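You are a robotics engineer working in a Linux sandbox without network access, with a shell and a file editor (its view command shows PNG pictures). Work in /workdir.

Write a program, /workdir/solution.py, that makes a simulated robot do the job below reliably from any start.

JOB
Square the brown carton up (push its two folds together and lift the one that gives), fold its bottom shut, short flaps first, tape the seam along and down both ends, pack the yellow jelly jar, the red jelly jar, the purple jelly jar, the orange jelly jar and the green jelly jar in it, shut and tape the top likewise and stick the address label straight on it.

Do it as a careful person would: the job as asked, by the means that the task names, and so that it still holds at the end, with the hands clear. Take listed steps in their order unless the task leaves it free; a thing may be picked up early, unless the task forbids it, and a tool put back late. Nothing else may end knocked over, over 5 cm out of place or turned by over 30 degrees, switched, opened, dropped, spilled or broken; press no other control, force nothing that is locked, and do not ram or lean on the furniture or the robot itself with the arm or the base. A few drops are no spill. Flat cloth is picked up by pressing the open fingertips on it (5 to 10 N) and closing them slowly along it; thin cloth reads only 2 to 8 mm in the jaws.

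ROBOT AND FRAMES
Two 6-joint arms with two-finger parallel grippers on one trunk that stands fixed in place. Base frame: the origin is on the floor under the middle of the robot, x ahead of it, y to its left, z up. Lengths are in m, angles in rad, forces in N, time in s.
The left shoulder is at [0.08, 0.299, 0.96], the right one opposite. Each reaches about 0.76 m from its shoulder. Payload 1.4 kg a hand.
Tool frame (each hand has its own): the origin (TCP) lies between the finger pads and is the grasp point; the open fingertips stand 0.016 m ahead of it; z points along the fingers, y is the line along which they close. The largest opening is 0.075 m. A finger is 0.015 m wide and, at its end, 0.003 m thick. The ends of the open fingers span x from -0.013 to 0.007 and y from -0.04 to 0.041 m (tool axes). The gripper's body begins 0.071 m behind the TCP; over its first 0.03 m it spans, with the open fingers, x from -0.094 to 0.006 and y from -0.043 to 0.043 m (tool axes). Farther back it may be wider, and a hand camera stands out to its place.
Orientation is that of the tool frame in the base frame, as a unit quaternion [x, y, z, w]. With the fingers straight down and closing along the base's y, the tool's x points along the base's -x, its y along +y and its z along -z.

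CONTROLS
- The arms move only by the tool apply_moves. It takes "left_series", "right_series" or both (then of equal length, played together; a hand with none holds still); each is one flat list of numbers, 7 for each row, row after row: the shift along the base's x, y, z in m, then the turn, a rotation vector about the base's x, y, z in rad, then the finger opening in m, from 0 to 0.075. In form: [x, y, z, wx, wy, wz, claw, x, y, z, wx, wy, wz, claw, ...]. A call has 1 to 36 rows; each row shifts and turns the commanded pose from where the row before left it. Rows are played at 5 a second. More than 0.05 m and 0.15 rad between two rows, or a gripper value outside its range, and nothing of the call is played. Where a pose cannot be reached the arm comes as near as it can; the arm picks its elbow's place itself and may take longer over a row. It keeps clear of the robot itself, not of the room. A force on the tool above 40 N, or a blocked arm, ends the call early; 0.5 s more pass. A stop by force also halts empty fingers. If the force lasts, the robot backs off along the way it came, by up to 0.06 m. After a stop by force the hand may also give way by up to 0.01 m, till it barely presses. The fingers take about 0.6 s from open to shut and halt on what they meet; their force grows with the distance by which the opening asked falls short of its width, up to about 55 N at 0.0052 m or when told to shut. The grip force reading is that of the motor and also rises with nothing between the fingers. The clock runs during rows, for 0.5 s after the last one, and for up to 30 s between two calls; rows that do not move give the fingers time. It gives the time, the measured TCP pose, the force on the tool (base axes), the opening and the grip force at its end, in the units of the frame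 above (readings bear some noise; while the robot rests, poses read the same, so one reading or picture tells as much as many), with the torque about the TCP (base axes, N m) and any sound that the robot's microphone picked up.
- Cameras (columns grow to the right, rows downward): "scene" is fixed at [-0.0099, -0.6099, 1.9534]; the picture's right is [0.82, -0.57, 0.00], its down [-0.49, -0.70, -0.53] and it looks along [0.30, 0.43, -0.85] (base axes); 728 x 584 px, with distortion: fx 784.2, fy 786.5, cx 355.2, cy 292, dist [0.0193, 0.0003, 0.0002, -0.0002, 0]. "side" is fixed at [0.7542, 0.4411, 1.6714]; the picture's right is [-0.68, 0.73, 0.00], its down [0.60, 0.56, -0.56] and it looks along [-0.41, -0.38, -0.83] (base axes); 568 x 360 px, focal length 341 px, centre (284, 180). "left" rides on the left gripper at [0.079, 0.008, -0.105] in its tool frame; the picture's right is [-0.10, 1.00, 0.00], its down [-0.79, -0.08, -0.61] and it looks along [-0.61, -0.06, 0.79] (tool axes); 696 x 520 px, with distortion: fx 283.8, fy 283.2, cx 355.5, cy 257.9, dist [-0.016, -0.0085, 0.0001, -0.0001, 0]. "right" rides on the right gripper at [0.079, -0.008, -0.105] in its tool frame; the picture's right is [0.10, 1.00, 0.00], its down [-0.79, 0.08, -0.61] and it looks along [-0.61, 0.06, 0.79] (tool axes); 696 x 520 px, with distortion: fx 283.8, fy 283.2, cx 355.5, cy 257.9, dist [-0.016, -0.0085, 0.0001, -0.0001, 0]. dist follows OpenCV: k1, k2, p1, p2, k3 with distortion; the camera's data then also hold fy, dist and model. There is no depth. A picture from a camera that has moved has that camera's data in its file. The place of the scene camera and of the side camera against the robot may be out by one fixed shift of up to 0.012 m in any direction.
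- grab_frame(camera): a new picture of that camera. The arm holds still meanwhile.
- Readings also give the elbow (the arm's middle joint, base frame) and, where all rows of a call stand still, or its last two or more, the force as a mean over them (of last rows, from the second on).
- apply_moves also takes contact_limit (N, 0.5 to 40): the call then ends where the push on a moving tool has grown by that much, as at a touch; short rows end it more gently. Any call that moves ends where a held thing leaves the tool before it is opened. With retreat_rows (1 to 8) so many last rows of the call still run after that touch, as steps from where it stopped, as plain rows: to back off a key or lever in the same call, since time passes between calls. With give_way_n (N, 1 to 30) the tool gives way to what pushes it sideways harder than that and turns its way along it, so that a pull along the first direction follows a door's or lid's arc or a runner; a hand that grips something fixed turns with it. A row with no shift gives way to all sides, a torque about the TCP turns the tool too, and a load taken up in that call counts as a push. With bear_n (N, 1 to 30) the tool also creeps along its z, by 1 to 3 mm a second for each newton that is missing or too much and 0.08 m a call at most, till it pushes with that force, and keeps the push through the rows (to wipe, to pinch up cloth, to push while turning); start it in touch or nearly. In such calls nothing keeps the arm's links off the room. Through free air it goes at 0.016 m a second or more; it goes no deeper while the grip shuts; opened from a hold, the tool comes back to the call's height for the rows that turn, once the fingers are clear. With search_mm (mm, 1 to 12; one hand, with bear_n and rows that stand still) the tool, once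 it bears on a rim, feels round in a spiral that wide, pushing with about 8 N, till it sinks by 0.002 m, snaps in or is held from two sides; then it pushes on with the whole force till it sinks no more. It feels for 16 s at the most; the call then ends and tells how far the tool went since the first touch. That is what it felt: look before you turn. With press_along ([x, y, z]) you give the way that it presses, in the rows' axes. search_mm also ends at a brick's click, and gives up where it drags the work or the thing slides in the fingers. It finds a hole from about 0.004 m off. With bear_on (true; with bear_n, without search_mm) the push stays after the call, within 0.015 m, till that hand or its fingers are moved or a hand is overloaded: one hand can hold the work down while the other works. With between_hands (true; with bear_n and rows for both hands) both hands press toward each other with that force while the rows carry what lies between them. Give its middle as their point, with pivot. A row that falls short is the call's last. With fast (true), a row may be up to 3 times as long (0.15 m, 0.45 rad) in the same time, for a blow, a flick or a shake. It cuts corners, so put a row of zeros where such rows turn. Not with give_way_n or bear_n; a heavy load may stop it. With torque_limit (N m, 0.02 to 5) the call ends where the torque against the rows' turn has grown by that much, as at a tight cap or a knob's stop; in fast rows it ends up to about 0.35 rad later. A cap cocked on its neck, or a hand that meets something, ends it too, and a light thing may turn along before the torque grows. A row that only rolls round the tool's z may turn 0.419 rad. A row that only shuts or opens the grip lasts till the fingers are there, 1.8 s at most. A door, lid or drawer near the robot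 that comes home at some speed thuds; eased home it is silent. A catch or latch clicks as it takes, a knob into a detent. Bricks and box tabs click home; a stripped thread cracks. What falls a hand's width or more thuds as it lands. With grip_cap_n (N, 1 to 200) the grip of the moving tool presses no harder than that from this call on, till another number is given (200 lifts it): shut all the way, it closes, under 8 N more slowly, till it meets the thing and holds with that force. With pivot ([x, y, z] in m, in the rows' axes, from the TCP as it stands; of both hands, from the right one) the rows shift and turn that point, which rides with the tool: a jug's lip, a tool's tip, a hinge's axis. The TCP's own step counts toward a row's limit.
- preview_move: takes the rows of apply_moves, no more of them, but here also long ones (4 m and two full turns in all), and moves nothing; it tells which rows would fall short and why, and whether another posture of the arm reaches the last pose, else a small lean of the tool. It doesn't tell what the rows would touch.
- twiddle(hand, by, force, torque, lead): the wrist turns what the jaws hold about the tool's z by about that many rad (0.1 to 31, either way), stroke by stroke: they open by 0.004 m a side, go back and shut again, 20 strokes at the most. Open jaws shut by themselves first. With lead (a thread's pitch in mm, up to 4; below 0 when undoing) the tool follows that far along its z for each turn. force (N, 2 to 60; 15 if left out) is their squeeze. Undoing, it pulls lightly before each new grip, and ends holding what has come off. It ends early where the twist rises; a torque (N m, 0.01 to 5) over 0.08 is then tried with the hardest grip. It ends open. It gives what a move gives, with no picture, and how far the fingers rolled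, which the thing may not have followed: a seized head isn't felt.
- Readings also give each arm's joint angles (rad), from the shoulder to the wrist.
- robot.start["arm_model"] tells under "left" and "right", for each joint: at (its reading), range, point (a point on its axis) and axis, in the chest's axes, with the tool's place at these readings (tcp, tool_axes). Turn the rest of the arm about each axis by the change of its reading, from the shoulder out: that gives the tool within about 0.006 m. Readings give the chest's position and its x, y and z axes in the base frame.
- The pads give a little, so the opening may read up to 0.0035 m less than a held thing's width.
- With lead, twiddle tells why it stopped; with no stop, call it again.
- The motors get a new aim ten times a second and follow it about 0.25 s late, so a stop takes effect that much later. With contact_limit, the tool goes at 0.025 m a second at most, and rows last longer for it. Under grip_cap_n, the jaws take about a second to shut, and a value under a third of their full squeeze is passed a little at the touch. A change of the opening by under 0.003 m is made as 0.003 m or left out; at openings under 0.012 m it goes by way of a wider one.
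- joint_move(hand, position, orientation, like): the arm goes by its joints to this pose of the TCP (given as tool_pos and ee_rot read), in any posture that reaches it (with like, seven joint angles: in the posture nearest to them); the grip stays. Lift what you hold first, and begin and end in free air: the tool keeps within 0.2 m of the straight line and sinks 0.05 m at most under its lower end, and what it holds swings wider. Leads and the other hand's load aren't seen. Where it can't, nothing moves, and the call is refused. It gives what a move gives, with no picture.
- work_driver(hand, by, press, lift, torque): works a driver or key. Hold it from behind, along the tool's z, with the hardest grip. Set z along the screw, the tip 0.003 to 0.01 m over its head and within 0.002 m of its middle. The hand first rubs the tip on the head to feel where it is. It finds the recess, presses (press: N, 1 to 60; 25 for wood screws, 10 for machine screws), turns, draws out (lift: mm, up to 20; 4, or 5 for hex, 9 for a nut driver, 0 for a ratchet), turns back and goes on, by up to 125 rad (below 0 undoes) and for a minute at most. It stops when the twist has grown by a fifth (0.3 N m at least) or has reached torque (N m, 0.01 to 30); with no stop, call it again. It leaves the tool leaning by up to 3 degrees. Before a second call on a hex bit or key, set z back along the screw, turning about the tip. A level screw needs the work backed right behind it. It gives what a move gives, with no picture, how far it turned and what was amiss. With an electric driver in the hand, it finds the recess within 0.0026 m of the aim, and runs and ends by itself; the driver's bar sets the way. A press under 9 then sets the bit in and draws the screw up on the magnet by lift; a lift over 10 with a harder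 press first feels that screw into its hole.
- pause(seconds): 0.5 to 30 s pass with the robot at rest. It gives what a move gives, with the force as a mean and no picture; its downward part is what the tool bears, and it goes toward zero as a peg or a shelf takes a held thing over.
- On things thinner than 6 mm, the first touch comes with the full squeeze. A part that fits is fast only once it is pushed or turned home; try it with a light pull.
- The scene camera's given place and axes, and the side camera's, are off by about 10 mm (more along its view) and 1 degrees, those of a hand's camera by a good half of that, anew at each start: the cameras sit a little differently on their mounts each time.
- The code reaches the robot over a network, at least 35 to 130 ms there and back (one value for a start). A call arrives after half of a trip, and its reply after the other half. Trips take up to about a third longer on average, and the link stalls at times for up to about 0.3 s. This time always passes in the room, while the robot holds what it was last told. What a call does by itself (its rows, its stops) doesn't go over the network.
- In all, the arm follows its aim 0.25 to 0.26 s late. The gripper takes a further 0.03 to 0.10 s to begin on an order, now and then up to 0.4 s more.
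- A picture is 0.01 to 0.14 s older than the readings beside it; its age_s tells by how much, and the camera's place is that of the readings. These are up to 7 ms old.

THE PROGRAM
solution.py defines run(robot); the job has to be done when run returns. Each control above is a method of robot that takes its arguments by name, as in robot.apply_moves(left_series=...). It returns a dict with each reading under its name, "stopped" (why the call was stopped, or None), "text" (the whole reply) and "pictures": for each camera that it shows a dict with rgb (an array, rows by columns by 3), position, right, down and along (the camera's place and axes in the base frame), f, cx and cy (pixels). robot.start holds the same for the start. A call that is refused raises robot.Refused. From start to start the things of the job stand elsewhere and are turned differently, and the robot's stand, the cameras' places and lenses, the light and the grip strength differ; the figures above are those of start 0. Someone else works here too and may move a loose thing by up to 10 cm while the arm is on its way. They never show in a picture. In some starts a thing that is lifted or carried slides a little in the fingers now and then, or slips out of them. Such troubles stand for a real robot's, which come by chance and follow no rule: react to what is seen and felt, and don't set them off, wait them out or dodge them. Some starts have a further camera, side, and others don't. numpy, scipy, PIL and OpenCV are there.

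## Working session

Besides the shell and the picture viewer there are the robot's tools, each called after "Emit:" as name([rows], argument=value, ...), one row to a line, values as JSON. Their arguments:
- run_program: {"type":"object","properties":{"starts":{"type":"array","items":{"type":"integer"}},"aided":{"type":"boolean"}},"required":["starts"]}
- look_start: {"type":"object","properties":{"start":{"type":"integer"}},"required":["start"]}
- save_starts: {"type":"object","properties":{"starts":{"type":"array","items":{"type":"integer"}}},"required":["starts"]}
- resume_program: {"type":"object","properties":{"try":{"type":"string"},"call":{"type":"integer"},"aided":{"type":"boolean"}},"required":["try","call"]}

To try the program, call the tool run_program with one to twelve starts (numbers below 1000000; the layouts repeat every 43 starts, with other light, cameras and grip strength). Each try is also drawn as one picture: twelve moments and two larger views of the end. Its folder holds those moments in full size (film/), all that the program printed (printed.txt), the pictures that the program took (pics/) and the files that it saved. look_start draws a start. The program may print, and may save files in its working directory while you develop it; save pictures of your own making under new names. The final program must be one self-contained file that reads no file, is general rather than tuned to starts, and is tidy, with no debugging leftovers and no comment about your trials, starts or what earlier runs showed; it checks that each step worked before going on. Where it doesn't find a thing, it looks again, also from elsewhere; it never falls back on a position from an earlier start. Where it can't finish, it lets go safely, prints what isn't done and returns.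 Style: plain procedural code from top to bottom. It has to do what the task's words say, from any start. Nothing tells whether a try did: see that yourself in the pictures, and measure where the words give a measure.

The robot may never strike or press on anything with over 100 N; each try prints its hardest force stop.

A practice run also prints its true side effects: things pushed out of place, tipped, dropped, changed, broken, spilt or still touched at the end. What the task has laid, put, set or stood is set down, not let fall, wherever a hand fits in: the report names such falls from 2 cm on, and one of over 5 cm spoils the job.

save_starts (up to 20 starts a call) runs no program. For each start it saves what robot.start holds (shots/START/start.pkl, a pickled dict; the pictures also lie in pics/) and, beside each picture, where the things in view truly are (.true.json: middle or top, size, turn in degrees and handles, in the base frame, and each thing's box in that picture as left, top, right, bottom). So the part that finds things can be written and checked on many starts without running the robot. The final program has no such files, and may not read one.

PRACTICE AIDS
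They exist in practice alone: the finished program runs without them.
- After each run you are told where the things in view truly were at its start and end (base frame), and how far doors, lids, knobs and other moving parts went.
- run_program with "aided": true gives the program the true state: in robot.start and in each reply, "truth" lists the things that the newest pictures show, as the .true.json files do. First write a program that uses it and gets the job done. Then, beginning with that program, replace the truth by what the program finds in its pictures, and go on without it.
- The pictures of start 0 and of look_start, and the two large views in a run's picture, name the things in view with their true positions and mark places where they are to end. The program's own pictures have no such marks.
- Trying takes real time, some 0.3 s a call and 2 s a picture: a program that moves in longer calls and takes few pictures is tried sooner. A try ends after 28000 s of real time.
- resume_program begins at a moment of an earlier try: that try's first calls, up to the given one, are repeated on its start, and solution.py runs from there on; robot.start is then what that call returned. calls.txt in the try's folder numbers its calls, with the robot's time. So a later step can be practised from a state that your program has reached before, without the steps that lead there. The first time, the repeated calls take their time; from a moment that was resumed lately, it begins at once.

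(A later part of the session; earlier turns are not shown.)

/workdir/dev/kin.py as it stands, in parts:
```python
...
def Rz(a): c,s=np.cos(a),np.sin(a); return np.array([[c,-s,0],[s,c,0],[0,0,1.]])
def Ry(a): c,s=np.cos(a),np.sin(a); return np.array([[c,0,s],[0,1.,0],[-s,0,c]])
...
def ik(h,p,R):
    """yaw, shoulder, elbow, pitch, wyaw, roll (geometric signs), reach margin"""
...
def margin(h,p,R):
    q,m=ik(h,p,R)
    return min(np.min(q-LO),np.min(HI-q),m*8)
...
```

```bash
cd /workdir; cat > dev/lib0.py <<'E'
import numpy as np, time, json, pickle, os
from scipy.spatial.transform import Rotation as Rot
from kin import *
np.set_printoptions(precision=3,suppress=True,linewidth=200)
D=np.diag([-1.,1,-1]); rad=np.radians
def rv(R): return Rot.from_matrix(R).as_rotvec()
def mat(w): return Rot.from_rotvec(w).as_matrix()
def ori(yaw=0,tilt=0,roll=0):
    return Rz(rad(yaw))@Ry(-rad(tilt))@D@Rz(-rad(roll))
class S: pass
def init(robot):
    S.robot=robot; S.r=robot.start
    S.cmd={h:meas(h) for h in('left','right')}; S.claw={h:S.r[h+'_opening'] for h in('left','right')}
def meas(h): return np.array(S.r[h+'_tool_pos']),Rot.from_quat(S.r[h+'_ee_rot']).as_matrix()
def show(tag=''):
    r=S.r; out=f"[{r['time_s']:.1f}] {tag} "
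    for h in S.last:
        p,R=meas(h); c,Rc=S.cmd[h]
        out+=f"{h[0].upper()} p{p} e{((p-c)*1000).round(0)} r{np.degrees(rv(R@Rc.T)).round(1)} F{r[h+'_ft_force']} o{r[h+'_opening']} g{r[h+'_gripper_force']} "
    if r['stopped']: out+=' STOP '+str(r['stopped'])
    for k in r:
        if 'reach' in k or 'sound' in k: out+=f' {k}:{r[k]}'
    print(out)
def go(h,p=None,R=None,claw=None,step=0.04,hold=0,tag='',**kw):
    p0,R0_=S.cmd[h]; p=p0 if p is None else np.array(p,float); R=R0_ if R is None else R
    if claw is not None: S.claw[h]=claw
    w=rv(R@R0_.T)
    n=int(max(1,np.ceil(np.linalg.norm(p-p0)/step),np.ceil(np.linalg.norm(w)/0.14)))
    S.r=S.robot.apply_moves(**{h+'_series':(list((p-p0)/n)+list(w/n)+[S.claw[h]])*n+([0]*6+[S.claw[h]])*hold},**kw)
    S.cmd[h]=(p,R); S.last=[h]; show(tag)
    return S.r
def grab(c):
    r=S.robot.grab_frame(camera=c); return r
E
cat > solution.py <<'E'
import sys; sys.path.insert(0,'/workdir/dev')
from lib0 import *
def run(robot):
    init(robot)
    go('right',[0.33,-0.18,0.90],ori(20,0))
    for i in range(6): go('right',S.cmd['right'][0]+[0,0,-0.002],tag='small')
    go('right',[0.33,-0.18,0.78],claw=0.0)
    for i in range(8): go('right',S.cmd['right'][0]+[0,0,-0.006],tag='press')
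    go('right',hold=3,tag='still')
    go('right',hold=3,tag='still')
    print(S.r['text'])
    go('right',[0.33,-0.18,0.80])
    r=go('right',[0.33,-0.18,0.72],contact_limit=5,step=0.005); print(r['text'])
    go('right',hold=3,tag='still')
    go('right',S.cmd['right'][0]+[0,0,0.10],claw=0.075)
    S.cmd['right']=meas('right')
    go('right',[0.40,-0.26,0.92],ori(0,20))
    go('right',[0.58,-0.26,0.87],ori(0,30))
    grab('right')
    go('right',[0.56,-0.30,0.87],ori(40,40))
    grab('right')
    go('right',[0.54,-0.22,0.86],ori(-40,40))
    grab('right')
    go('right',[0.44,-0.27,0.83],ori(0,45))
    grab('right')
E
```

```text
(no output)
```

Emit:
run_program(starts=[0])

```text
start 0: the program ran to its end; ended at 32 s after 31 calls; force stops 0; side effects: none; picture: runs/005_start0/film.png
truly, at the start (base frame, m): brown carton middle [0.471, 0.103, 0.742], turned -99.0 degrees; jelly jar middle [0.396, 0.29, 0.772], turned 55.0 degrees; brown carton inside top [0.427, 0.11, 0.818], turned -99.0 degrees; jelly jar middle [0.346, 0.448, 0.772], turned -96.0 degrees; jelly jar middle [0.46, 0.433, 0.772], turned 130.0 degrees; jelly jar middle [0.391, -0.45, 0.772], turned 171.0 degrees; jelly jar middle [0.492, -0.428, 0.772], turned 122.0 degrees; address label middle [0.542, 0.301, 0.815], turned -89.0 degrees; brown carton left bottom flap middle [0.393, 0.151, 0.748], turned to 0.0 degrees (shut 90.0, open 0.0); brown carton front bottom flap middle [0.383, 0.117, 0.742], turned to 0.0 degrees (shut 90.0, open 0.0); brown carton left wall middle [0.477, 0.138, 0.748], turned to 2.0 degrees (shut 90.0, open 0.0); label feeder middle [0.568, 0.302, 0.777], turned -89.0 degrees; red tape gun middle [0.499, -0.254, 0.769], turned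 5.0 degrees; brown carton left top flap middle [0.561, 0.124, 0.748], turned to 0.0 degrees (shut 90.0, open 0.0); parcel twine middle [0.61, -0.44, 0.778], turned -90.0 degrees; brown carton front top flap middle [0.559, 0.089, 0.742], turned to 0.0 degrees (shut 90.0, open 0.0)
truly, at the end (base frame, m): brown carton middle [0.471, 0.103, 0.742], turned -99.0 degrees; jelly jar middle [0.396, 0.29, 0.772], turned 55.0 degrees; brown carton inside top [0.427, 0.11, 0.818], turned -99.0 degrees; jelly jar middle [0.346, 0.448, 0.772], turned -96.0 degrees; jelly jar middle [0.46, 0.433, 0.772], turned 130.0 degrees; jelly jar middle [0.391, -0.45, 0.772], turned 171.0 degrees; jelly jar middle [0.492, -0.428, 0.772], turned 122.0 degrees; address label middle [0.542, 0.301, 0.815], turned -89.0 degrees; red tape gun middle [0.499, -0.254, 0.769], turned 5.0 degrees; brown carton right wall middle [0.442, -0.08, 0.744], turned to 2.0 degrees (shut 90.0, open 0.0); brown carton right top flap middle [0.526, -0.093, 0.744], turned to -0.0 degrees (shut 90.0, open 0.0); brown carton right bottom flap middle [0.358, -0.066, 0.744], turned to -0.0 degrees (shut 90.0, open 0.0); brown carton back wall middle [0.448, -0.045, 0.751], turned to 178.0 degrees (shut 90.0, open 0.0); brown carton back top flap middle [0.535, -0.059, 0.751], turned to 0.0 degrees (shut 90.0, open 0.0); parcel twine middle [0.61, -0.44, 0.778], turned -90.0 degrees; brown carton back bottom flap middle [0.36, -0.031, 0.751], turned to 0.0 degrees (shut 90.0, open 0.0)
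truly, parts that move: brown carton left bottom flap turns from 90 (shut) to 0 (open) degrees: 0 at the start, 0 to 0 on the way, 0 at the end; brown carton front bottom flap turns from 90 (shut) to 0 (open) degrees: 0 at the start, 0 to 0 on the way, 0 at the end; brown carton left wall turns from 90 (shut) to 0 (open) degrees: 2 at the start, 2 to 2 on the way, 2 at the end; brown carton left top flap turns from 90 (shut) to 0 (open) degrees: 0 at the start, 0 to 0 on the way, 0 at the end; brown carton front top flap turns from 90 (shut) to 0 (open) degrees: 0 at the start, 0 to 0 on the way, 0 at the end; brown carton right bottom flap turns from 90 (shut) to 0 (open) degrees: -0 at the start, -0 to -0 on the way, -0 at the end; brown carton back bottom flap turns from 90 (shut) to 0 (open) degrees: 0 at the start, 0 to 0 on the way, 0 at the end; brown carton right wall turns from 90 (shut) to 0 (open) degrees: 2 at the start, 2 to 2 on the way, 2 at the end
tool_pos: [0.3309, -0.1796, 0.7543]
right_ee_rot: [-0.173, 0.985, -0.001, 0.002]
right_ft_force: [-3.3, -0.9, 16.0]
right_mean force: [-2.5, -1.33, 15.99]
right_torque: [-0.01, -0.03, -0.04]
right_opening: 0.0
right_gripper_force: 39.5
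right_joint angles: [0.41, 0.592, 0.0, 2.039, 0.508, 1.573, 0.063]
right_elbow: [0.2129, -0.233, 1.179]
right joints allow a turn about the tool's z of: [2.094, -2.094]
chest position: [-0.0002, 0.0001, 0.96]
chest axes: [[1.0, 0.0, 0.0002], [0.0, 1.0, -0.0001], [-0.0002, 0.0001, 1.0]]
[17.5]  R p[ 0.328 -0.181  0.798] e[-2. -1. -2.] r[-0.2  0.2 -0.2] F[-0.2, -0.4, -1.8] o0.0 g39.3 
[20.5]  R p[ 0.33  -0.18   0.756] e[ 0. -0. 36.] r[ 0.  -0.1 -0.1] F[2.2, 0.7, -0.4] o0.0 g39.2  STOP stopped in row 12 (right hand): the force on the tool changed by as much as was asked; the commanded pose now lies on the row's line, as far along as the tool got
time_s: 20.5
left_tool_pos: [0.3254, 0.2779, 0.9988]
left_ee_rot: [0.0, 1.0, 0.002, 0.001]
left_ft_force: [0.3, 0.0, 0.0]
left_torque: [0.0, 0.0, 0.0]
left_opening: 0.075
left_gripper_force: 0.0
left_joint angles: [0.073, 0.145, 0.0, 1.595, 1.4, 1.574, 0.073]
left_elbow: [0.1181, 0.296, 1.2209]
right_tool_pos: [0.33, -0.1802, 0.7563]
right_ee_rot: [-0.173, 0.985, 0.0, 0.001]
right_ft_force: [2.2, 0.7, -0.4]
right_torque: [-0.03, 0.02, 0.04]
right_opening: 0.0
right_gripper_force: 39.2
right_joint angles: [0.408, 0.585, 0.0, 2.04, 0.515, 1.571, 0.061]
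right_elbow: [0.212, -0.2338, 1.1801]
right joints allow a turn about the tool's z of: [2.094, -2.094]
chest position: [0.0, -0.0, 0.96]
chest axes: [[1.0, 0.0, 0.0], [0.0, 1.0, 0.0], [0.0, 0.0, 1.0]]
stopped in row 12 (right hand): the force on the tool changed by as much as was asked; the commanded pose now lies on the row's line, as far along as the tool got
[21.9] still R p[ 0.33  -0.18   0.756] e[-0. -0. 36.] r[ 0.  -0.1 -0.1] F[-0.2, -0.6, 0.3] o0.0 g38.8 
[23.1]  R p[ 0.329 -0.181  0.851] e[-1. -1. 31.] r[-0.2  0.3  0. ] F[0.5, -0.8, -2.4] o0.0747 g0.0 
[24.4]  R p[ 0.399 -0.258  0.92 ] e[-1.  2. -0.] r[0.  0.5 0.6] F[3.5, 1.3, 0.7] o0.0747 g0.2 
[26.0]  R p[ 0.58  -0.258  0.875] e[-0.  2.  5.] r[ 0.1 -0.3  0.3] F[-6.6, -0.2, -0.3] o0.0747 g0.1 
[27.8]  R p[ 0.563 -0.299  0.871] e[3. 1. 1.] r[ 0.  -0.3 -0.5] F[2.1, -0.4, 0.8] o0.0747 g0.1 
[30.4]  R p[ 0.541 -0.22   0.865] e[ 1. -0.  5.] r[ 0.1 -0.4  0.4] F[-3.5, -1.0, -0.8] o0.0747 g0.0 
[32.3]  R p[ 0.442 -0.268  0.832] e[2. 2. 2.] r[-0.1 -0.1 -0.1] F[3.4, 1.2, -2.4] o0.0747 g0.1
```

```bash
cd /workdir; head -18 runs/005_start0/printed.txt | cut -c1-130; ls runs/005_start0/pics/*right.png; cat > dev/mont.py <<'E'
import sys
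from PIL import Image, ImageDraw
def mont(files,out,cols=2,scale=1.0,crop=None):
    ims=[Image.open(f).convert('RGB') for f in files]
    if crop: ims=[i.crop(crop) for i in ims]
    w=int(max(i.width for i in ims)*scale);h=int(max(i.height for i in ims)*scale)
    W=Image.new('RGB',(w*cols,h*((len(ims)+cols-1)//cols)))
    for k,(i,f) in enumerate(zip(ims,files)):
        i=i.resize((int(i.width*scale),int(i.height*scale)),Image.LANCZOS); d=ImageDraw.Draw(i); t=f.split('/')[-1][:-4]; d.rectangle((0,0,6*len(t)+4,12),fill='black'); d.text((2,0),t,fill='yellow')
        W.paste(i,((k%cols)*w,(k//cols)*h))
    W.save(out)
if __name__=='__main__':
    a=sys.argv[1:]; crop=None
    if a[0].startswith('c='): crop=tuple(int(x) for x in a[0][2:].split(',')); a=a[1:]
    mont(a[2:],'/workdir/v/m.png',int(a[0]),float(a[1]),crop)
E
python3 dev/mont.py c=100,0,600,440 2 1.3 $(ls runs/005_start0/pics/*right.png | tail -4)
```

```text
[2.0]  R p[ 0.329 -0.181  0.902] e[-1. -1.  2.] r[0. 0. 0.] F[2.0, 0.5, 0.8] o0.075 g0.2 
[2.8] small R p[ 0.33  -0.181  0.9  ] e[ 0. -1.  2.] r[ 0.  -0.2  0. ] F[-1.2, 1.0, 0.9] o0.075 g0.0 
[3.5] small R p[ 0.33  -0.18   0.898] e[ 0. -1.  2.] r[ 0.  -0.2  0. ] F[-1.4, -1.6, 0.7] o0.075 g0.0 
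[4.3] small R p[ 0.331 -0.18   0.896] e[ 1. -0.  2.] r[ 0.1 -0.3  0. ] F[0.0, 0.2, 0.4] o0.075 g0.1 
[5.1] small R p[ 0.331 -0.18   0.894] e[ 1. -0.  2.] r[ 0.  -0.2  0. ] F[0.1, -0.9, 0.5] o0.075 g0.0 
[5.8] small R p[ 0.331 -0.18   0.893] e[1. 0. 3.] r[ 0.  -0.2  0. ] F[-0.3, -0.7, 1.7] o0.075 g0.0 
[6.6] small R p[ 0.331 -0.18   0.89 ] e[ 1. -0.  2.] r[ 0.1 -0.3  0. ] F[0.2, -0.3, 0.4] o0.075 g0.0 
[7.8]  R p[ 0.331 -0.179  0.783] e[1. 1. 3.] r[ 0.2 -0.4 -0.1] F[-0.2, -0.6, 0.8] o0.0 g39.8 
[8.5] press R p[ 0.331 -0.179  0.776] e[1. 1. 2.] r[ 0.2 -0.3 -0.1] F[1.5, -1.3, 1.2] o0.0 g39.7 
[9.3] press R p[ 0.331 -0.18   0.77 ] e[1. 0. 2.] r[ 0.2 -0.3 -0.1] F[-0.1, -0.5, 0.4] o0.0 g39.8 
[10.1] press R p[ 0.331 -0.179  0.764] e[1. 1. 2.] r[ 0.2 -0.3 -0.1] F[-0.7, -0.2, 1.4] o0.0 g39.4 
[10.8] press R p[ 0.332 -0.179  0.758] e[2. 1. 2.] r[ 0.2 -0.3 -0.1] F[-0.3, -1.3, 1.8] o0.0 g39.3 
[11.6] press R p[ 0.331 -0.18   0.755] e[1. 0. 5.] r[ 0.2 -0.3 -0.1] F[-1.3, 0.1, 4.0] o0.0 g39.6 
[12.3] press R p[ 0.331 -0.18   0.755] e[ 1.  0. 11.] r[ 0.2 -0.3 -0.1] F[-1.6, -1.4, 7.5] o0.0 g39.7 
[13.1] press R p[ 0.331 -0.18   0.755] e[ 1.  0. 17.] r[ 0.2 -0.3 -0.1] F[-2.5, -1.2, 12.5] o0.0 g39.2 
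[13.9] press R p[ 0.331 -0.18   0.754] e[ 1.  0. 22.] r[ 0.  -0.2 -0.1] F[-2.9, -2.9, 18.4] o0.0 g39.3 
[15.2] still R p[ 0.331 -0.18   0.754] e[ 1.  0. 22.] r[-0.1 -0.2 -0.1] F[-2.4, -1.9, 15.4] o0.0 g40.1 
[16.6] still R p[ 0.331 -0.18   0.754] e[ 1.  0. 22.] r[-0.1 -0.2 -0.1] F[-3.3, -0.9, 16.0] o0.0 g39.5 
runs/005_start0/pics/000_right.png
runs/005_start0/pics/029_right.png
runs/005_start0/pics/032_right.png
runs/005_start0/pics/034_right.png
runs/005_start0/pics/036_right.png
```

View /workdir/v/m.png

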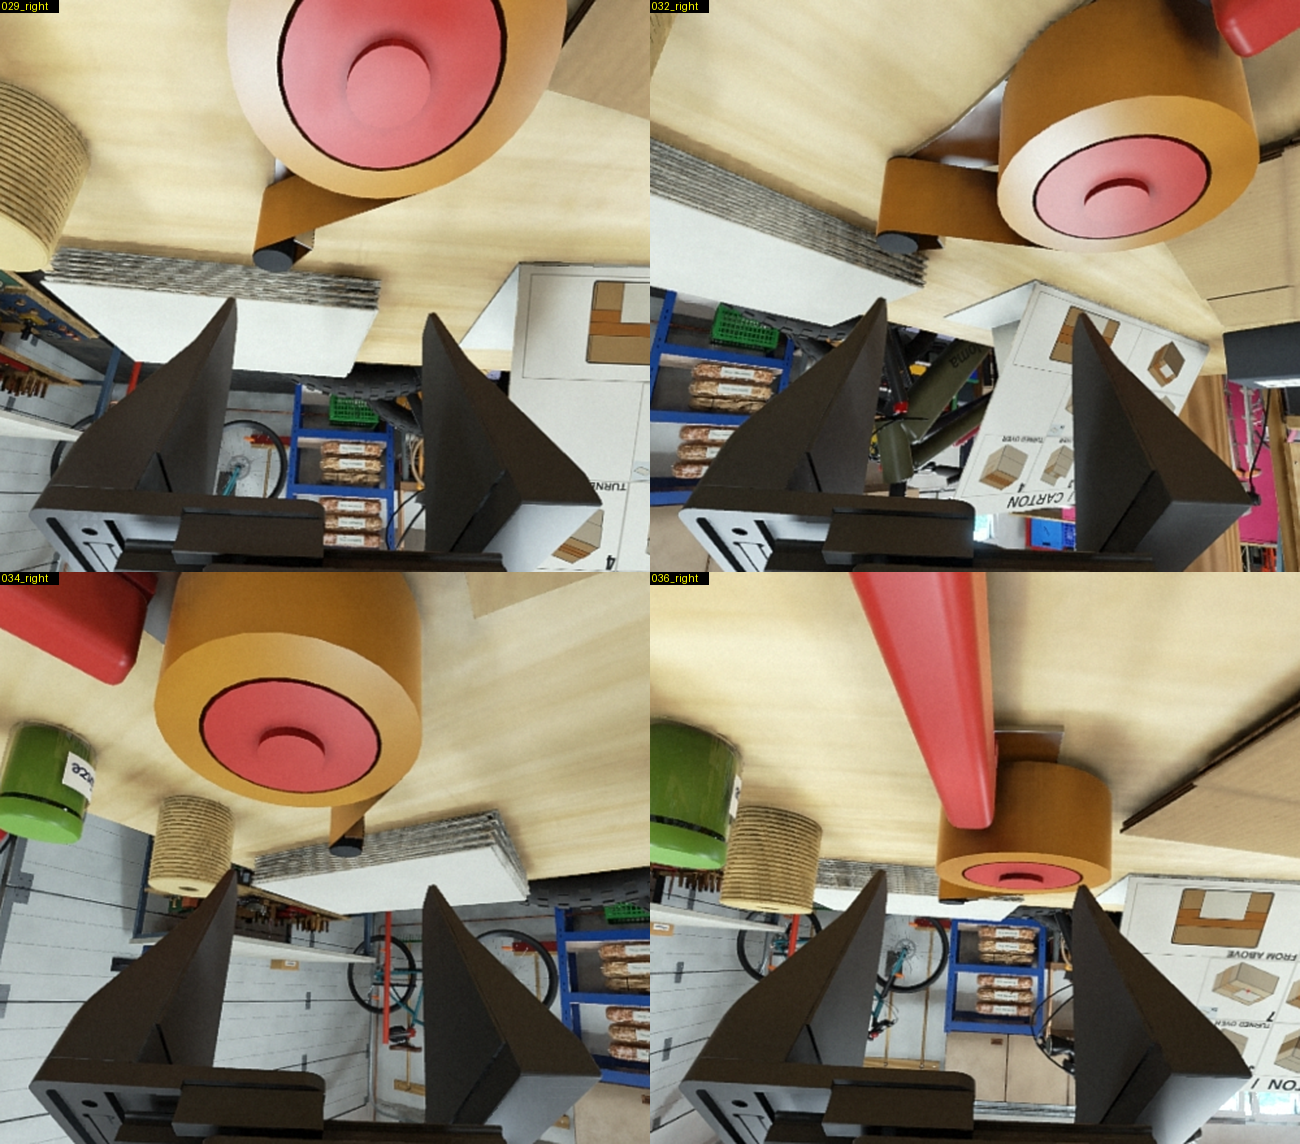

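```bash
cd /workdir; python3 -c "
from PIL import Image
W=Image.new('RGB',(1280,960))
for k,(f,c) in enumerate([('runs/005_start0/pics/029_right.png',(270,110,430,230)),('runs/005_start0/pics/032_right.png',(250,90,410,210)),('shots/0/pics/000_side.png',(125,130,225,205)),('shots/12/pics/000_scene.png',(100,230,280,365))]):
    W.paste(Image.open(f).crop(c).resize((640,480),Image.BICUBIC),((k%2)*640,(k//2)*480))
W.save('v/m.png')"
```

```text
(no output)
```

View /workdir/v/m.png

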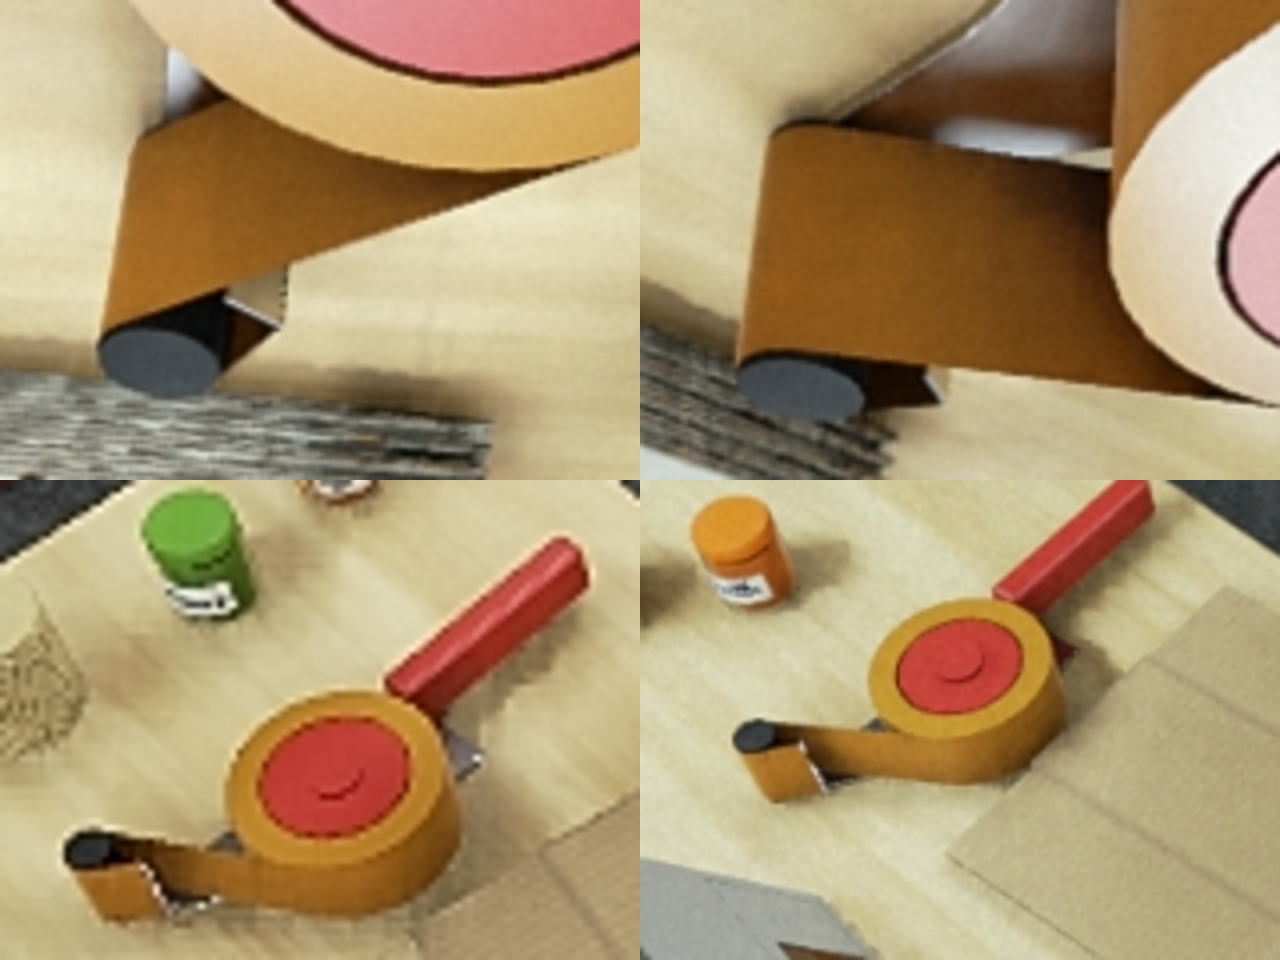

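```bash
cd /workdir; cat > dev/cam.py <<'E'
import numpy as np, cv2, json
from PIL import Image
def loadpic(f):
    f=f.replace('.png','').replace('.json','')
    p=json.load(open(f+'.json')); p={k:(np.array(v) if isinstance(v,list) else v) for k,v in p.items()}
    p['rgb']=np.array(Image.open(f+'.png').convert('RGB')); return p
def Kd(p): return np.array([[p['f'],0,p['cx']],[0,p.get('fy',p['f']),p['cy']],[0,0,1.]]),np.array(p.get('dist',np.zeros(5)),float)
def axes(p): return np.array([p['right'],p['down'],p['along']])
def rays(p,uv):
    K,d=Kd(p); xy=cv2.undistortPoints(np.array(uv,float).reshape(-1,1,2),K,d).reshape(-1,2)
    return np.c_[xy,np.ones(len(xy))]@axes(p)
def unproj(p,uv,z):
    r=rays(p,uv); return p['position']+r*((z-p['position'][2])/r[:,2:3])
def proj(p,X):
    K,d=Kd(p); c=(np.array(X,float).reshape(-1,3)-p['position'])@axes(p).T
    x,y=c[:,0]/c[:,2],c[:,1]/c[:,2]; r2=x*x+y*y; k=1+d[0]*r2+d[1]*r2*r2+d[4]*r2**3
    xd=x*k+2*d[2]*x*y+d[3]*(r2+2*x*x); yd=y*k+d[2]*(r2+2*y*y)+2*d[3]*x*y
    return np.c_[K[0,0]*xd+K[0,2],K[1,1]*yd+K[1,2]]
def topview(p,z=0.74,x=(0.15,1.1),y=(-0.8,0.8),res=0.002):
    X,Y=np.meshgrid(np.arange(x[1],x[0],-res),np.arange(y[1],y[0],-res),indexing='ij')
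    uv=proj(p,np.c_[X.ravel(),Y.ravel(),np.full(X.size,z)]).astype(np.float32).reshape(*X.shape,2)
    return cv2.remap(p['rgb'],uv[...,0],uv[...,1],cv2.INTER_LINEAR)
E
cat > dev/t3.py <<'E'
import sys; sys.path.insert(0,'/workdir/dev')
from cam import *
ims=[]
for s in (0,41,9,11):
    p=loadpic(f'/workdir/shots/{s}/pics/000_scene'); t=topview(p).copy()
    for x in np.arange(0.2,1.1,0.1):
        r=int((1.1-x)/0.002); t[r,::4]=(0,255,255); cv2.putText(t,'%.1f'%x,(0,r),0,0.4,(0,255,255))
    for y in np.arange(-0.7,0.8,0.1):
        c=int((0.8-y)/0.002); t[::4,c]=(0,255,255); cv2.putText(t,'%.1f'%y,(c,10),0,0.4,(0,255,255))
    ims.append(t)
Image.fromarray(np.vstack([np.hstack(ims[:2]),np.hstack(ims[2:])])).save('/workdir/v/m.png')
E
python3 dev/t3.py
```

```text
(no output)
```

View /workdir/v/m.png

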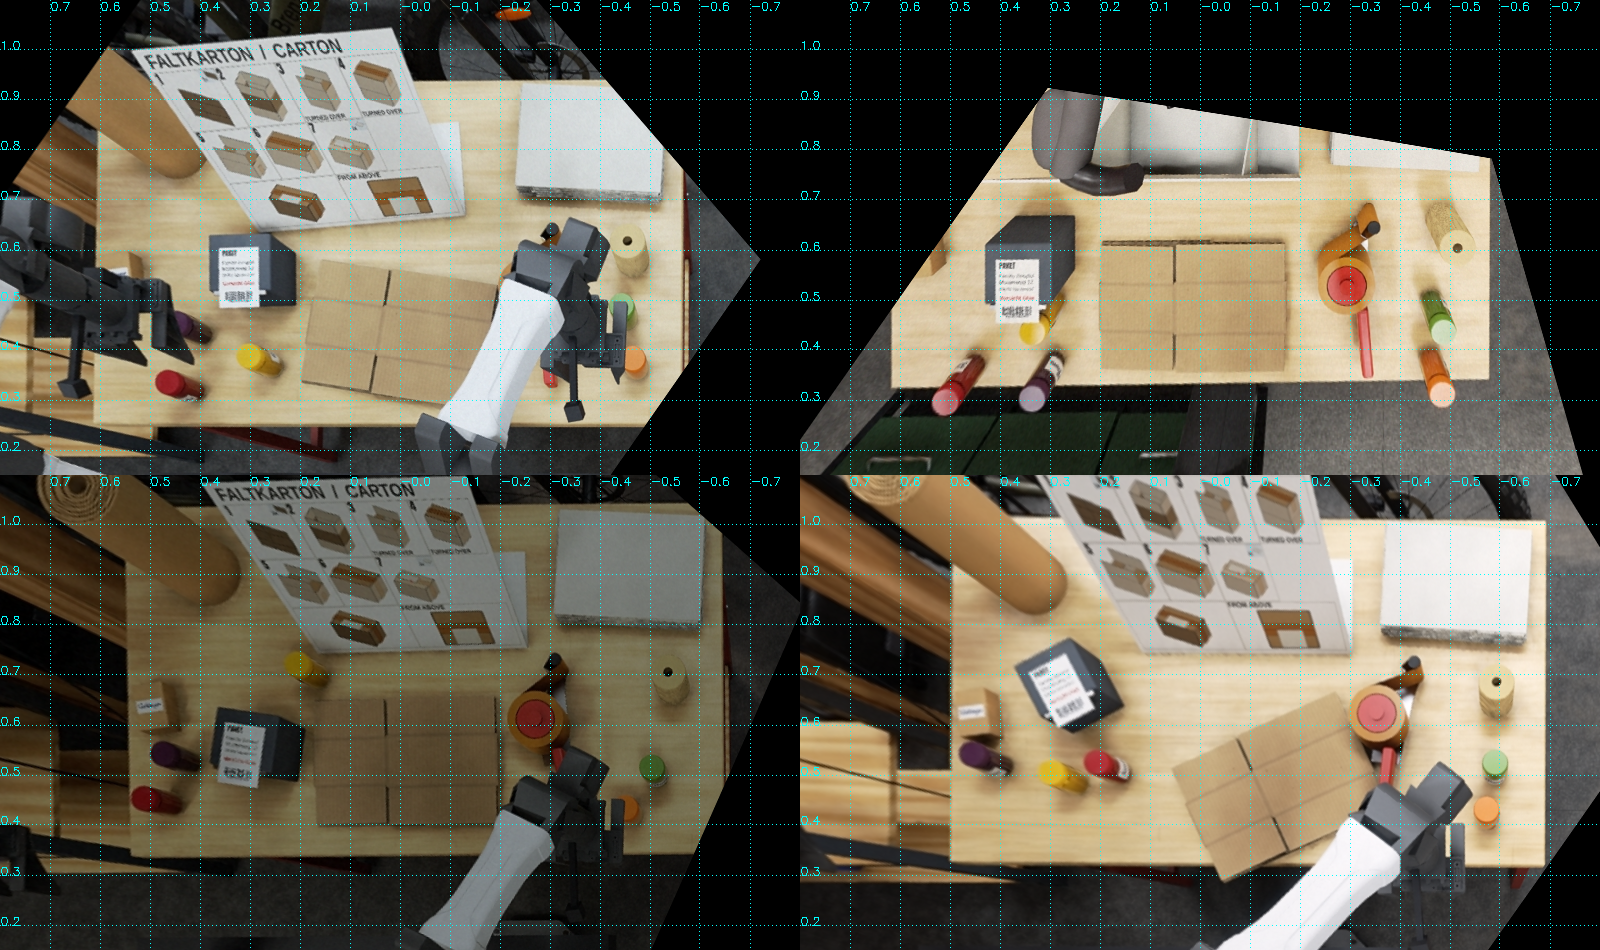

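```bash
cd /workdir; cat > dev/lib0.py <<'E'
import numpy as np, time, json, pickle, os, sys
from scipy.spatial.transform import Rotation as Rot
from kin import *
np.set_printoptions(precision=3,suppress=True,linewidth=200)
D=np.diag([-1.,1,-1]); rad=np.radians; HANDS=('left','right'); L,R_='left','right'
def rv(R): return Rot.from_matrix(R).as_rotvec()
def mat(w): return Rot.from_rotvec(w).as_matrix()
def unit(v): v=np.array(v,float); return v/np.linalg.norm(v)
def ori(yaw=0,tilt=0,roll=0):
    return Rz(rad(yaw))@Ry(-rad(tilt))@D@Rz(-rad(roll))
def frame(z,x=None,y=None):
    z=unit(z)
    if x is not None: x=unit(np.array(x,float)-z*np.dot(x,z)); y=np.cross(z,x)
    else: y=unit(np.array(y,float)-z*np.dot(y,z)); x=np.cross(y,z)
    return np.c_[x,y,z]
class S: pass
def log(*a):
    with open('log.txt','a') as f: print(*a,file=f)
def init(robot,src=None,call=None):
    S.robot=robot; S.r=robot.start; S.n=0; S.hist={}
    S.cmd={h:meas(h) for h in HANDS}; S.claw={h:S.r[h+'_opening'] for h in HANDS}
    if src:
        H=pickle.load(open(f'/workdir/runs/{src}/hist.pkl','rb')); S.hist={k:v for k,v in H.items() if k<=call}
        S.cmd,S.claw=pickle.loads(H[call]); S.n=call
def note():
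    S.n+=1; S.hist[S.n]=pickle.dumps((S.cmd,S.claw)); pickle.dump(S.hist,open('hist.pkl','wb'))
def meas(h): return np.array(S.r[h+'_tool_pos']),Rot.from_quat(S.r[h+'_ee_rot']).as_matrix()
def truth(name):
    return [t for t in S.r.get('truth',[]) if t['name']==name]
def tsum():
    o=[]
    for t in S.r.get('truth',[]):
        n=t['name']
        if n=='brown carton': o.append(f"C{t['centre']} y{t['yaw']:.0f} t{t['tilt']}")
        elif 'now' in t: o.append(''.join(w[0] for w in n.split()[2:4])+f":{t['now']:.0f}")
    return ' '.join(sorted(o))
def show(hs,tag=''):
    r=S.r; out=f"#{S.n} [{r['time_s']:.0f}] {tag} "
    for h in hs:
        p,R=meas(h); c,Rc=S.cmd[h]
        out+=f"{h[0].upper()}{p} e{((p-c)*1000).round().astype(int)} r{np.degrees(np.linalg.norm(rv(R@Rc.T))):.0f} F{np.round(r[h+'_ft_force']).astype(int)} o{r[h+'_opening']*1000:.0f} g{r[h+'_gripper_force']:.0f} "
    if r['stopped']: out+=' STOP '+str(r['stopped'])[:90]
    for k in r:
        if 'reach' in k or 'sound' in k or 'hear' in k: out+=f' {k[:24]}:{str(r[k])[:90]}'
    log(out,tsum())
def play(paths,hold=0,tag='',**kw):
    """paths: hand -> list of (p,R,claw) rows"""
    n=max(len(v) for v in paths.values())
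    paths={h:v+[v[-1]]*(n+hold-len(v)) for h,v in paths.items()}; n+=hold
    for h,v in paths.items():
        m=min(margin(h,p,R) for p,R,c in v)
        if m<0: log('  !margin',h,round(m,2),[ik(h,p,R)[0].round(2) for p,R,c in v if margin(h,p,R)==m][0])
    for a in range(0,n,36):
        ser={}
        for h,v in paths.items():
            p0,R0_=S.cmd[h]; s=[]
            for p,R,c in v[a:a+36]:
                s+=list(p-p0)+list(rv(R@R0_.T))+[c]; p0,R0_=p,R
            ser[h+'_series']=[float(x) for x in s]; S.cmd[h]=(p0,R0_); S.claw[h]=c
        S.r=S.robot.apply_moves(**ser,**kw)
        if S.r['stopped'] or any('reach' in k for k in S.r):
            for h in paths: S.cmd[h]=meas(h)
        note(); show(paths,tag)
        if S.r['stopped']: break
    return S.r
def seg(a,b,n):
    w=rv(b[1]@a[1].T)
    return [(a[0]+(b[0]-a[0])*k/n,mat(w*k/n)@a[1],b[2]) for k in range(1,n+1)]
def nrows(a,b,step,turn=0.14):
    return int(max(1,np.ceil(np.linalg.norm(b[0]-a[0])/step),np.ceil(np.linalg.norm(rv(b[1]@a[1].T))/turn)))
def tgt(h,p=None,R=None,claw=None):
    return (S.cmd[h][0] if p is None else np.array(p,float),S.cmd[h][1] if R is None else R,S.claw[h] if claw is None else claw)
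def go(h,p=None,R=None,claw=None,step=0.04,**kw):
    a,b=tgt(h),tgt(h,p,R,claw)
    return play({h:seg(a,b,nrows(a,b,step))},**kw)
def by(h,d,**kw): return go(h,S.cmd[h][0]+np.array(d,float),**kw)
def go2(l,r,step=0.04,**kw):
    T={L:(tgt(L),tgt(L,*l)),R_:(tgt(R_),tgt(R_,*r))}
    n=max(nrows(a,b,step) for a,b in T.values())
    return play({h:seg(a,b,n) for h,(a,b) in T.items()},**kw)
def via(h,pts,step=0.04,**kw):
    a=tgt(h); rows=[]
    for b in pts:
        b=(np.array(b[0],float),b[1] if len(b)>1 and b[1] is not None else a[1],b[2] if len(b)>2 else a[2]); rows+=seg(a,b,nrows(a,b,step)); a=b
    return play({h:rows},**kw)
def grab(c,name=None):
    r=S.robot.grab_frame(camera=c)
    if 'truth' in r: S.r['truth']=r['truth']
    note()
    from PIL import Image
    p=r['pictures'][c]; os.makedirs('my',exist_ok=True); f=f"my/{S.n:03d}_{c}{'_'+name if name else ''}"
    Image.fromarray(p['rgb']).save(f+'.png'); json.dump({k:(v.tolist() if isinstance(v,np.ndarray) else v) for k,v in p.items() if k!='rgb'},open(f+'.json','w'))
    return p
E
cat > solution.py <<'E'
import sys; sys.path.insert(0,'/workdir/dev')
from lib0 import *
def run(robot):
    init(robot)
    RL=frame([0.1,-0.8,-0.6],x=[0,0,-1])
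    RL=frame([0.25,-0.8,-0.55],x=[0,-0.6,0.8])
    go2(([0.33,0.13,1.0],frame([0.5,-0.8,-0.2],x=[-0.8,-0.5,0])),([0.36,-0.12,0.90],ori(0,0),0.075))
    grab('left'); grab('scene'); grab('side')
    go(R_,[0.36,-0.12,0.90],ori(90,0)); grab('left'); grab('scene')
    go(R_,claw=0.0,hold=3); grab('left'); grab('scene')
    go(R_,[0.36,-0.12,0.90],ori(0,0)); grab('left')
E
```

```text
(no output)
```

Emit:
run_program(starts=[41], aided=true)

```text
start 41: the program crashed; ended at 0 s after 1 calls; force stops 0; side effects: none; picture: runs/006_start41/film.png
truly, at the start (base frame, m): brown carton middle [0.495, 0.085, 0.742], turned -90.0 degrees; jelly jar middle [0.505, 0.286, 0.772], turned -53.0 degrees; brown carton inside top [0.45, 0.085, 0.818], turned -90.0 degrees; jelly jar middle [0.38, 0.442, 0.772], turned 129.0 degrees; jelly jar middle [0.384, 0.286, 0.772], turned 28.0 degrees; jelly jar middle [0.38, -0.467, 0.772], turned 0.0 degrees; jelly jar middle [0.496, -0.469, 0.772], turned 12.0 degrees; address label middle [0.59, 0.305, 0.815], turned -90.0 degrees; red tape gun middle [0.539, -0.303, 0.769], turned 5.0 degrees; gift tag box middle [0.62, 0.535, 0.755], turned -82.0 degrees
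truly, at the end (base frame, m): brown carton middle [0.495, 0.085, 0.742], turned -90.0 degrees; jelly jar middle [0.505, 0.286, 0.772], turned -53.0 degrees; brown carton inside top [0.45, 0.085, 0.818], turned -90.0 degrees; jelly jar middle [0.38, 0.442, 0.772], turned 129.0 degrees; jelly jar middle [0.384, 0.286, 0.772], turned 28.0 degrees; jelly jar middle [0.38, -0.467, 0.772], turned 0.0 degrees; jelly jar middle [0.496, -0.469, 0.772], turned 12.0 degrees; address label middle [0.59, 0.305, 0.815], turned -90.0 degrees; red tape gun middle [0.539, -0.303, 0.769], turned 5.0 degrees; gift tag box middle [0.62, 0.535, 0.755], turned -82.0 degrees
Traceback (most recent call last):
  File "solution.py", line 7, in run
    go2(([0.33,0.13,1.0],frame([0.5,-0.8,-0.2],x=[-0.8,-0.5,0])),([0.36,-0.12,0.90],ori(0,0),0.075))
    ~~~^^^^^^^^^^^^^^^^^^^^^^^^^^^^^^^^^^^^^^^^^^^^^^^^^^^^^^^^^^^^^^^^^^^^^^^^^^^^^^^^^^^^^^^^^^^^^
  File "/workdir/dev/lib0.py", line 80, in go2
    return play({h:seg(a,b,n) for h,(a,b) in T.items()},**kw)
  File "/workdir/dev/lib0.py", line 60, in play
    S.r=S.robot.apply_moves(**ser,**kw)
        ~~~~~~~~~~~~~~~~~~~^^^^^^^^^^^^
Refused: 0.0751 is not a number from 0 to 0.075
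```

```bash
cd /workdir; R=$(ls -d runs/* | tail -1); cat $R/log.txt; python3 dev/mont.py 3 0.75 $R/my/*.png
```

```text
cat: runs/006_start41/log.txt: No such file or directory
Traceback (most recent call last):
  File "/workdir/dev/mont.py", line 15, in <module>
    mont(a[2:],'/workdir/v/m.png',int(a[0]),float(a[1]),crop)
    ~~~~^^^^^^^^^^^^^^^^^^^^^^^^^^^^^^^^^^^^^^^^^^^^^^^^^^^^^
  File "/workdir/dev/mont.py", line 4, in mont
    ims=[Image.open(f).convert('RGB') for f in files]
         ~~~~~~~~~~^^^
FileNotFoundError: [Errno 2] No such file or directory: 'runs/006_start41/my/*.png'
```

View /workdir/v/m.png

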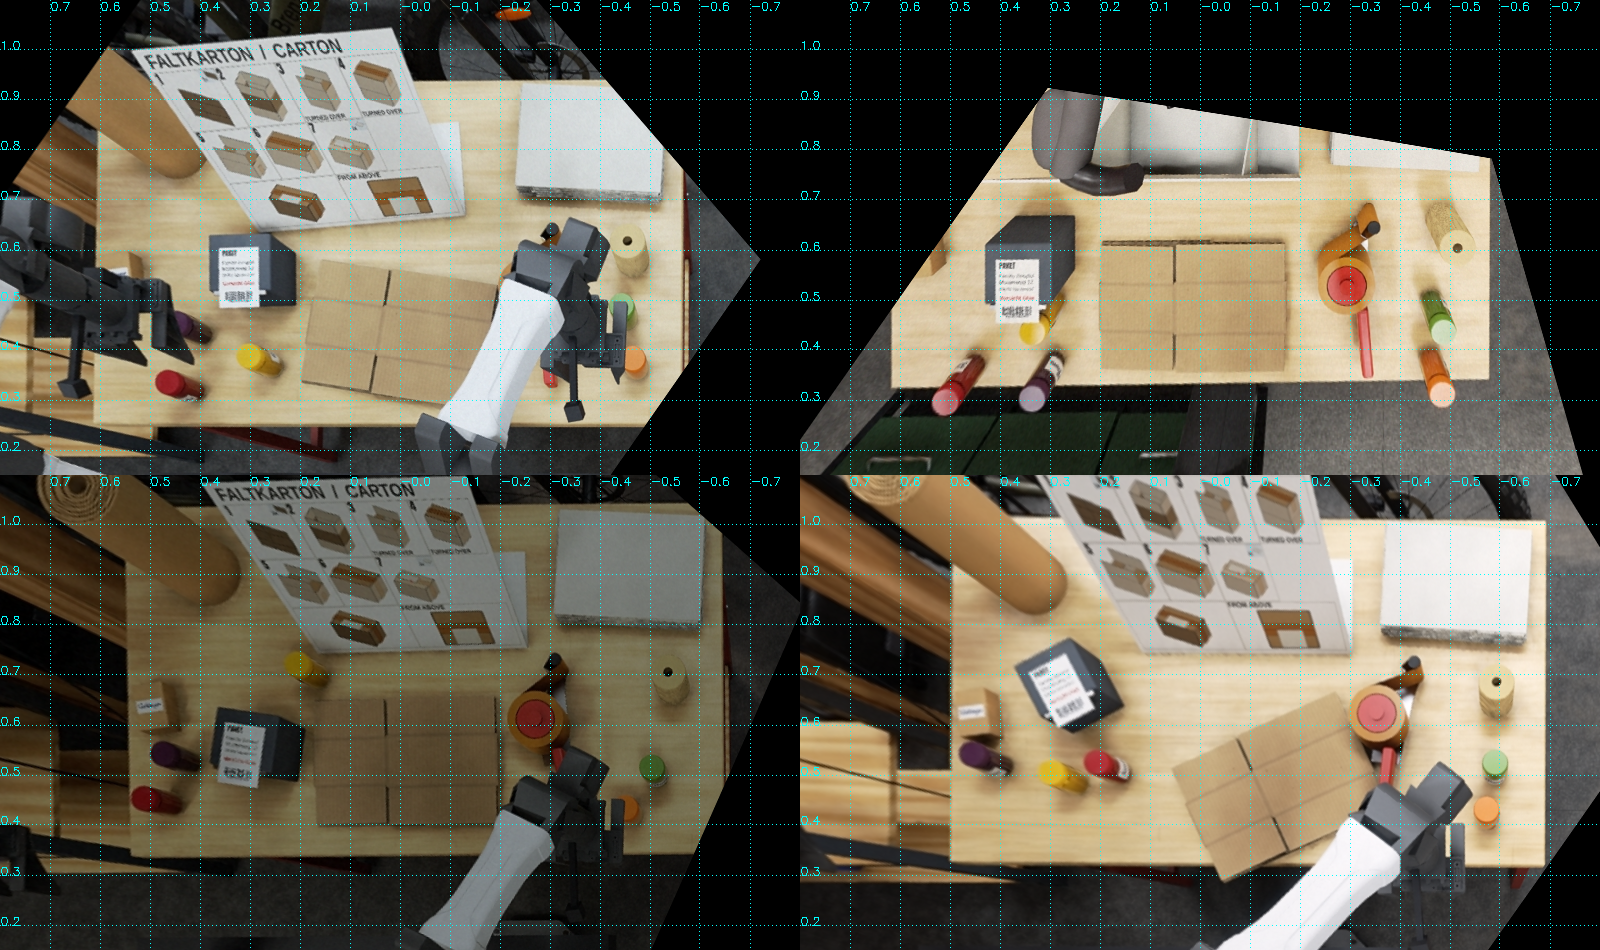

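```bash
cd /workdir; sed -i 's/+\[c\]; p0,R0_=p,R/+[min(max(c,0),0.075)]; p0,R0_=p,R/' dev/lib0.py; cat > solution.py <<'E'
import sys; sys.path.insert(0,'/workdir/dev')
from lib0 import *
def run(robot):
    init(robot)
    go2(([0.36,0.06,0.98],frame([0.2,-0.65,-0.75],x=[-0.3,0.75,-0.65])),([0.38,-0.12,0.84],ori(0,0),0.075))
    grab('left'); grab('scene')
    go(R_,R=ori(90,0)); grab('left')
    go(R_,claw=0.0,hold=3); grab('left'); grab('scene')
    go(R_,R=ori(0,0)); grab('left')
E
rm v/m.png; cat > last.sh <<'E'
#!/bin/bash
# usage: last.sh cols scale [crop] : prints the log of the newest run, montage of its pictures
R=$(ls -d /workdir/runs/* | sort -V | tail -1); echo $R; cat $R/log.txt | cut -c1-${W:-260} | tail -${N:-60}; rm -f /workdir/v/m.png
[ -n "$1" ] && python3 /workdir/dev/mont.py $3 $1 $2 $R/my/*.png
E
chmod +x last.sh
```

```text
(no output)
```

Emit:
run_program(starts=[41], aided=true)

```text
start 41: the program ran to its end; ended at 13 s after 10 calls; force stops 0; side effects: none; picture: runs/007_start41/film.png
truly, at the start (base frame, m): brown carton middle [0.495, 0.085, 0.742], turned -90.0 degrees; jelly jar middle [0.505, 0.286, 0.772], turned -53.0 degrees; brown carton inside top [0.45, 0.085, 0.818], turned -90.0 degrees; jelly jar middle [0.38, 0.442, 0.772], turned 129.0 degrees; jelly jar middle [0.384, 0.286, 0.772], turned 28.0 degrees; jelly jar middle [0.38, -0.467, 0.772], turned 0.0 degrees; jelly jar middle [0.496, -0.469, 0.772], turned 12.0 degrees; address label middle [0.59, 0.305, 0.815], turned -90.0 degrees; red tape gun middle [0.539, -0.303, 0.769], turned 5.0 degrees; gift tag box middle [0.62, 0.535, 0.755], turned -82.0 degrees
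truly, at the end (base frame, m): jelly jar middle [0.505, 0.286, 0.772], turned -53.0 degrees; brown carton inside top [0.45, 0.085, 0.818], turned -90.0 degrees; jelly jar middle [0.38, 0.442, 0.772], turned 129.0 degrees; jelly jar middle [0.384, 0.286, 0.772], turned 28.0 degrees; jelly jar middle [0.38, -0.467, 0.772], turned 0.0 degrees; jelly jar middle [0.496, -0.469, 0.772], turned 12.0 degrees; address label middle [0.59, 0.305, 0.815], turned -90.0 degrees; brown carton back bottom flap middle [0.406, -0.065, 0.751], turned to 0.0 degrees (shut 90.0, open 0.0); brown carton back wall middle [0.495, -0.065, 0.751], turned to 178.0 degrees (shut 90.0, open 0.0); brown carton right top flap middle [0.58, -0.1, 0.744], turned to -0.0 degrees (shut 90.0, open 0.0); brown carton back top flap middle [0.584, -0.065, 0.751], turned to 0.0 degrees (shut 90.0, open 0.0); brown carton front bottom flap middle [0.406, 0.085, 0.742], turned to 0.0 degrees (shut 90.0, open 0.0); brown carton left bottom flap middle [0.41, 0.12, 0.748], turned to 0.0 degrees (shut 90.0, open 0.0); red tape gun middle [0.539, -0.303, 0.769], turned 5.0 degrees; brown carton left wall middle [0.495, 0.12, 0.748], turned to 2.0 degrees (shut 90.0, open 0.0); brown carton front top flap middle [0.584, 0.085, 0.742], turned to 0.0 degrees (shut 90.0, open 0.0)
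truly, parts that move: brown carton right bottom flap turns from 90 (shut) to 0 (open) degrees: -0 at the start, -0 to -0 on the way, -0 at the end; brown carton back bottom flap turns from 90 (shut) to 0 (open) degrees: 0 at the start, 0 to 0 on the way, 0 at the end; brown carton right wall turns from 90 (shut) to 0 (open) degrees: 2 at the start, 2 to 2 on the way, 2 at the end; brown carton back wall turns from 90 (shut) to 0 (open) degrees: 178 at the start, 178 to 178 on the way, 178 at the end; brown carton right top flap turns from 90 (shut) to 0 (open) degrees: -0 at the start, -0 to -0 on the way, -0 at the end; brown carton back top flap turns from 90 (shut) to 0 (open) degrees: 0 at the start, 0 to 0 on the way, 0 at the end; brown carton front bottom flap turns from 90 (shut) to 0 (open) degrees: 0 at the start, 0 to 0 on the way, 0 at the end; brown carton left bottom flap turns from 90 (shut) to 0 (open) degrees: 0 at the start, 0 to 0 on the way, 0 at the end
```

```bash
cd /workdir; ./last.sh 3 0.75
```

```text
/workdir/runs/007_start41
#1 [3]  L[0.358 0.062 0.979] e[-2  2 -1] r1 F[-3  2 -2] o75 g0 R[ 0.378 -0.121  0.842] e[-3 -1  2] r0 F[-4 -3  0] o75 g0  C[0.495, 0.085, 0.742] y-90 t0 bb:0 bt:0 bw:178 fb:0 lb:0 rb:-0 rt:-0 rw:2
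#4 [7]  R[ 0.379 -0.12   0.839] e[-1 -1 -1] r1 F[4 4 0] o75 g0  bb:0 bt:0 bw:178 fb:0 lb:0 rb:-0 rt:-0 rw:2
#6 [9]  R[ 0.379 -0.121  0.839] e[-1 -1 -1] r0 F[1 0 0] o0 g45  bb:0 bt:0 bw:178 fb:0 lb:0 rb:-0 rt:-0 rw:2
#9 [13]  R[ 0.379 -0.12   0.838] e[-1  0 -2] r0 F[ 4  1 -1] o0 g45  bb:0 bt:0 bw:178 fb:0 lb:0 rb:-0 rt:-0 rw:2
```

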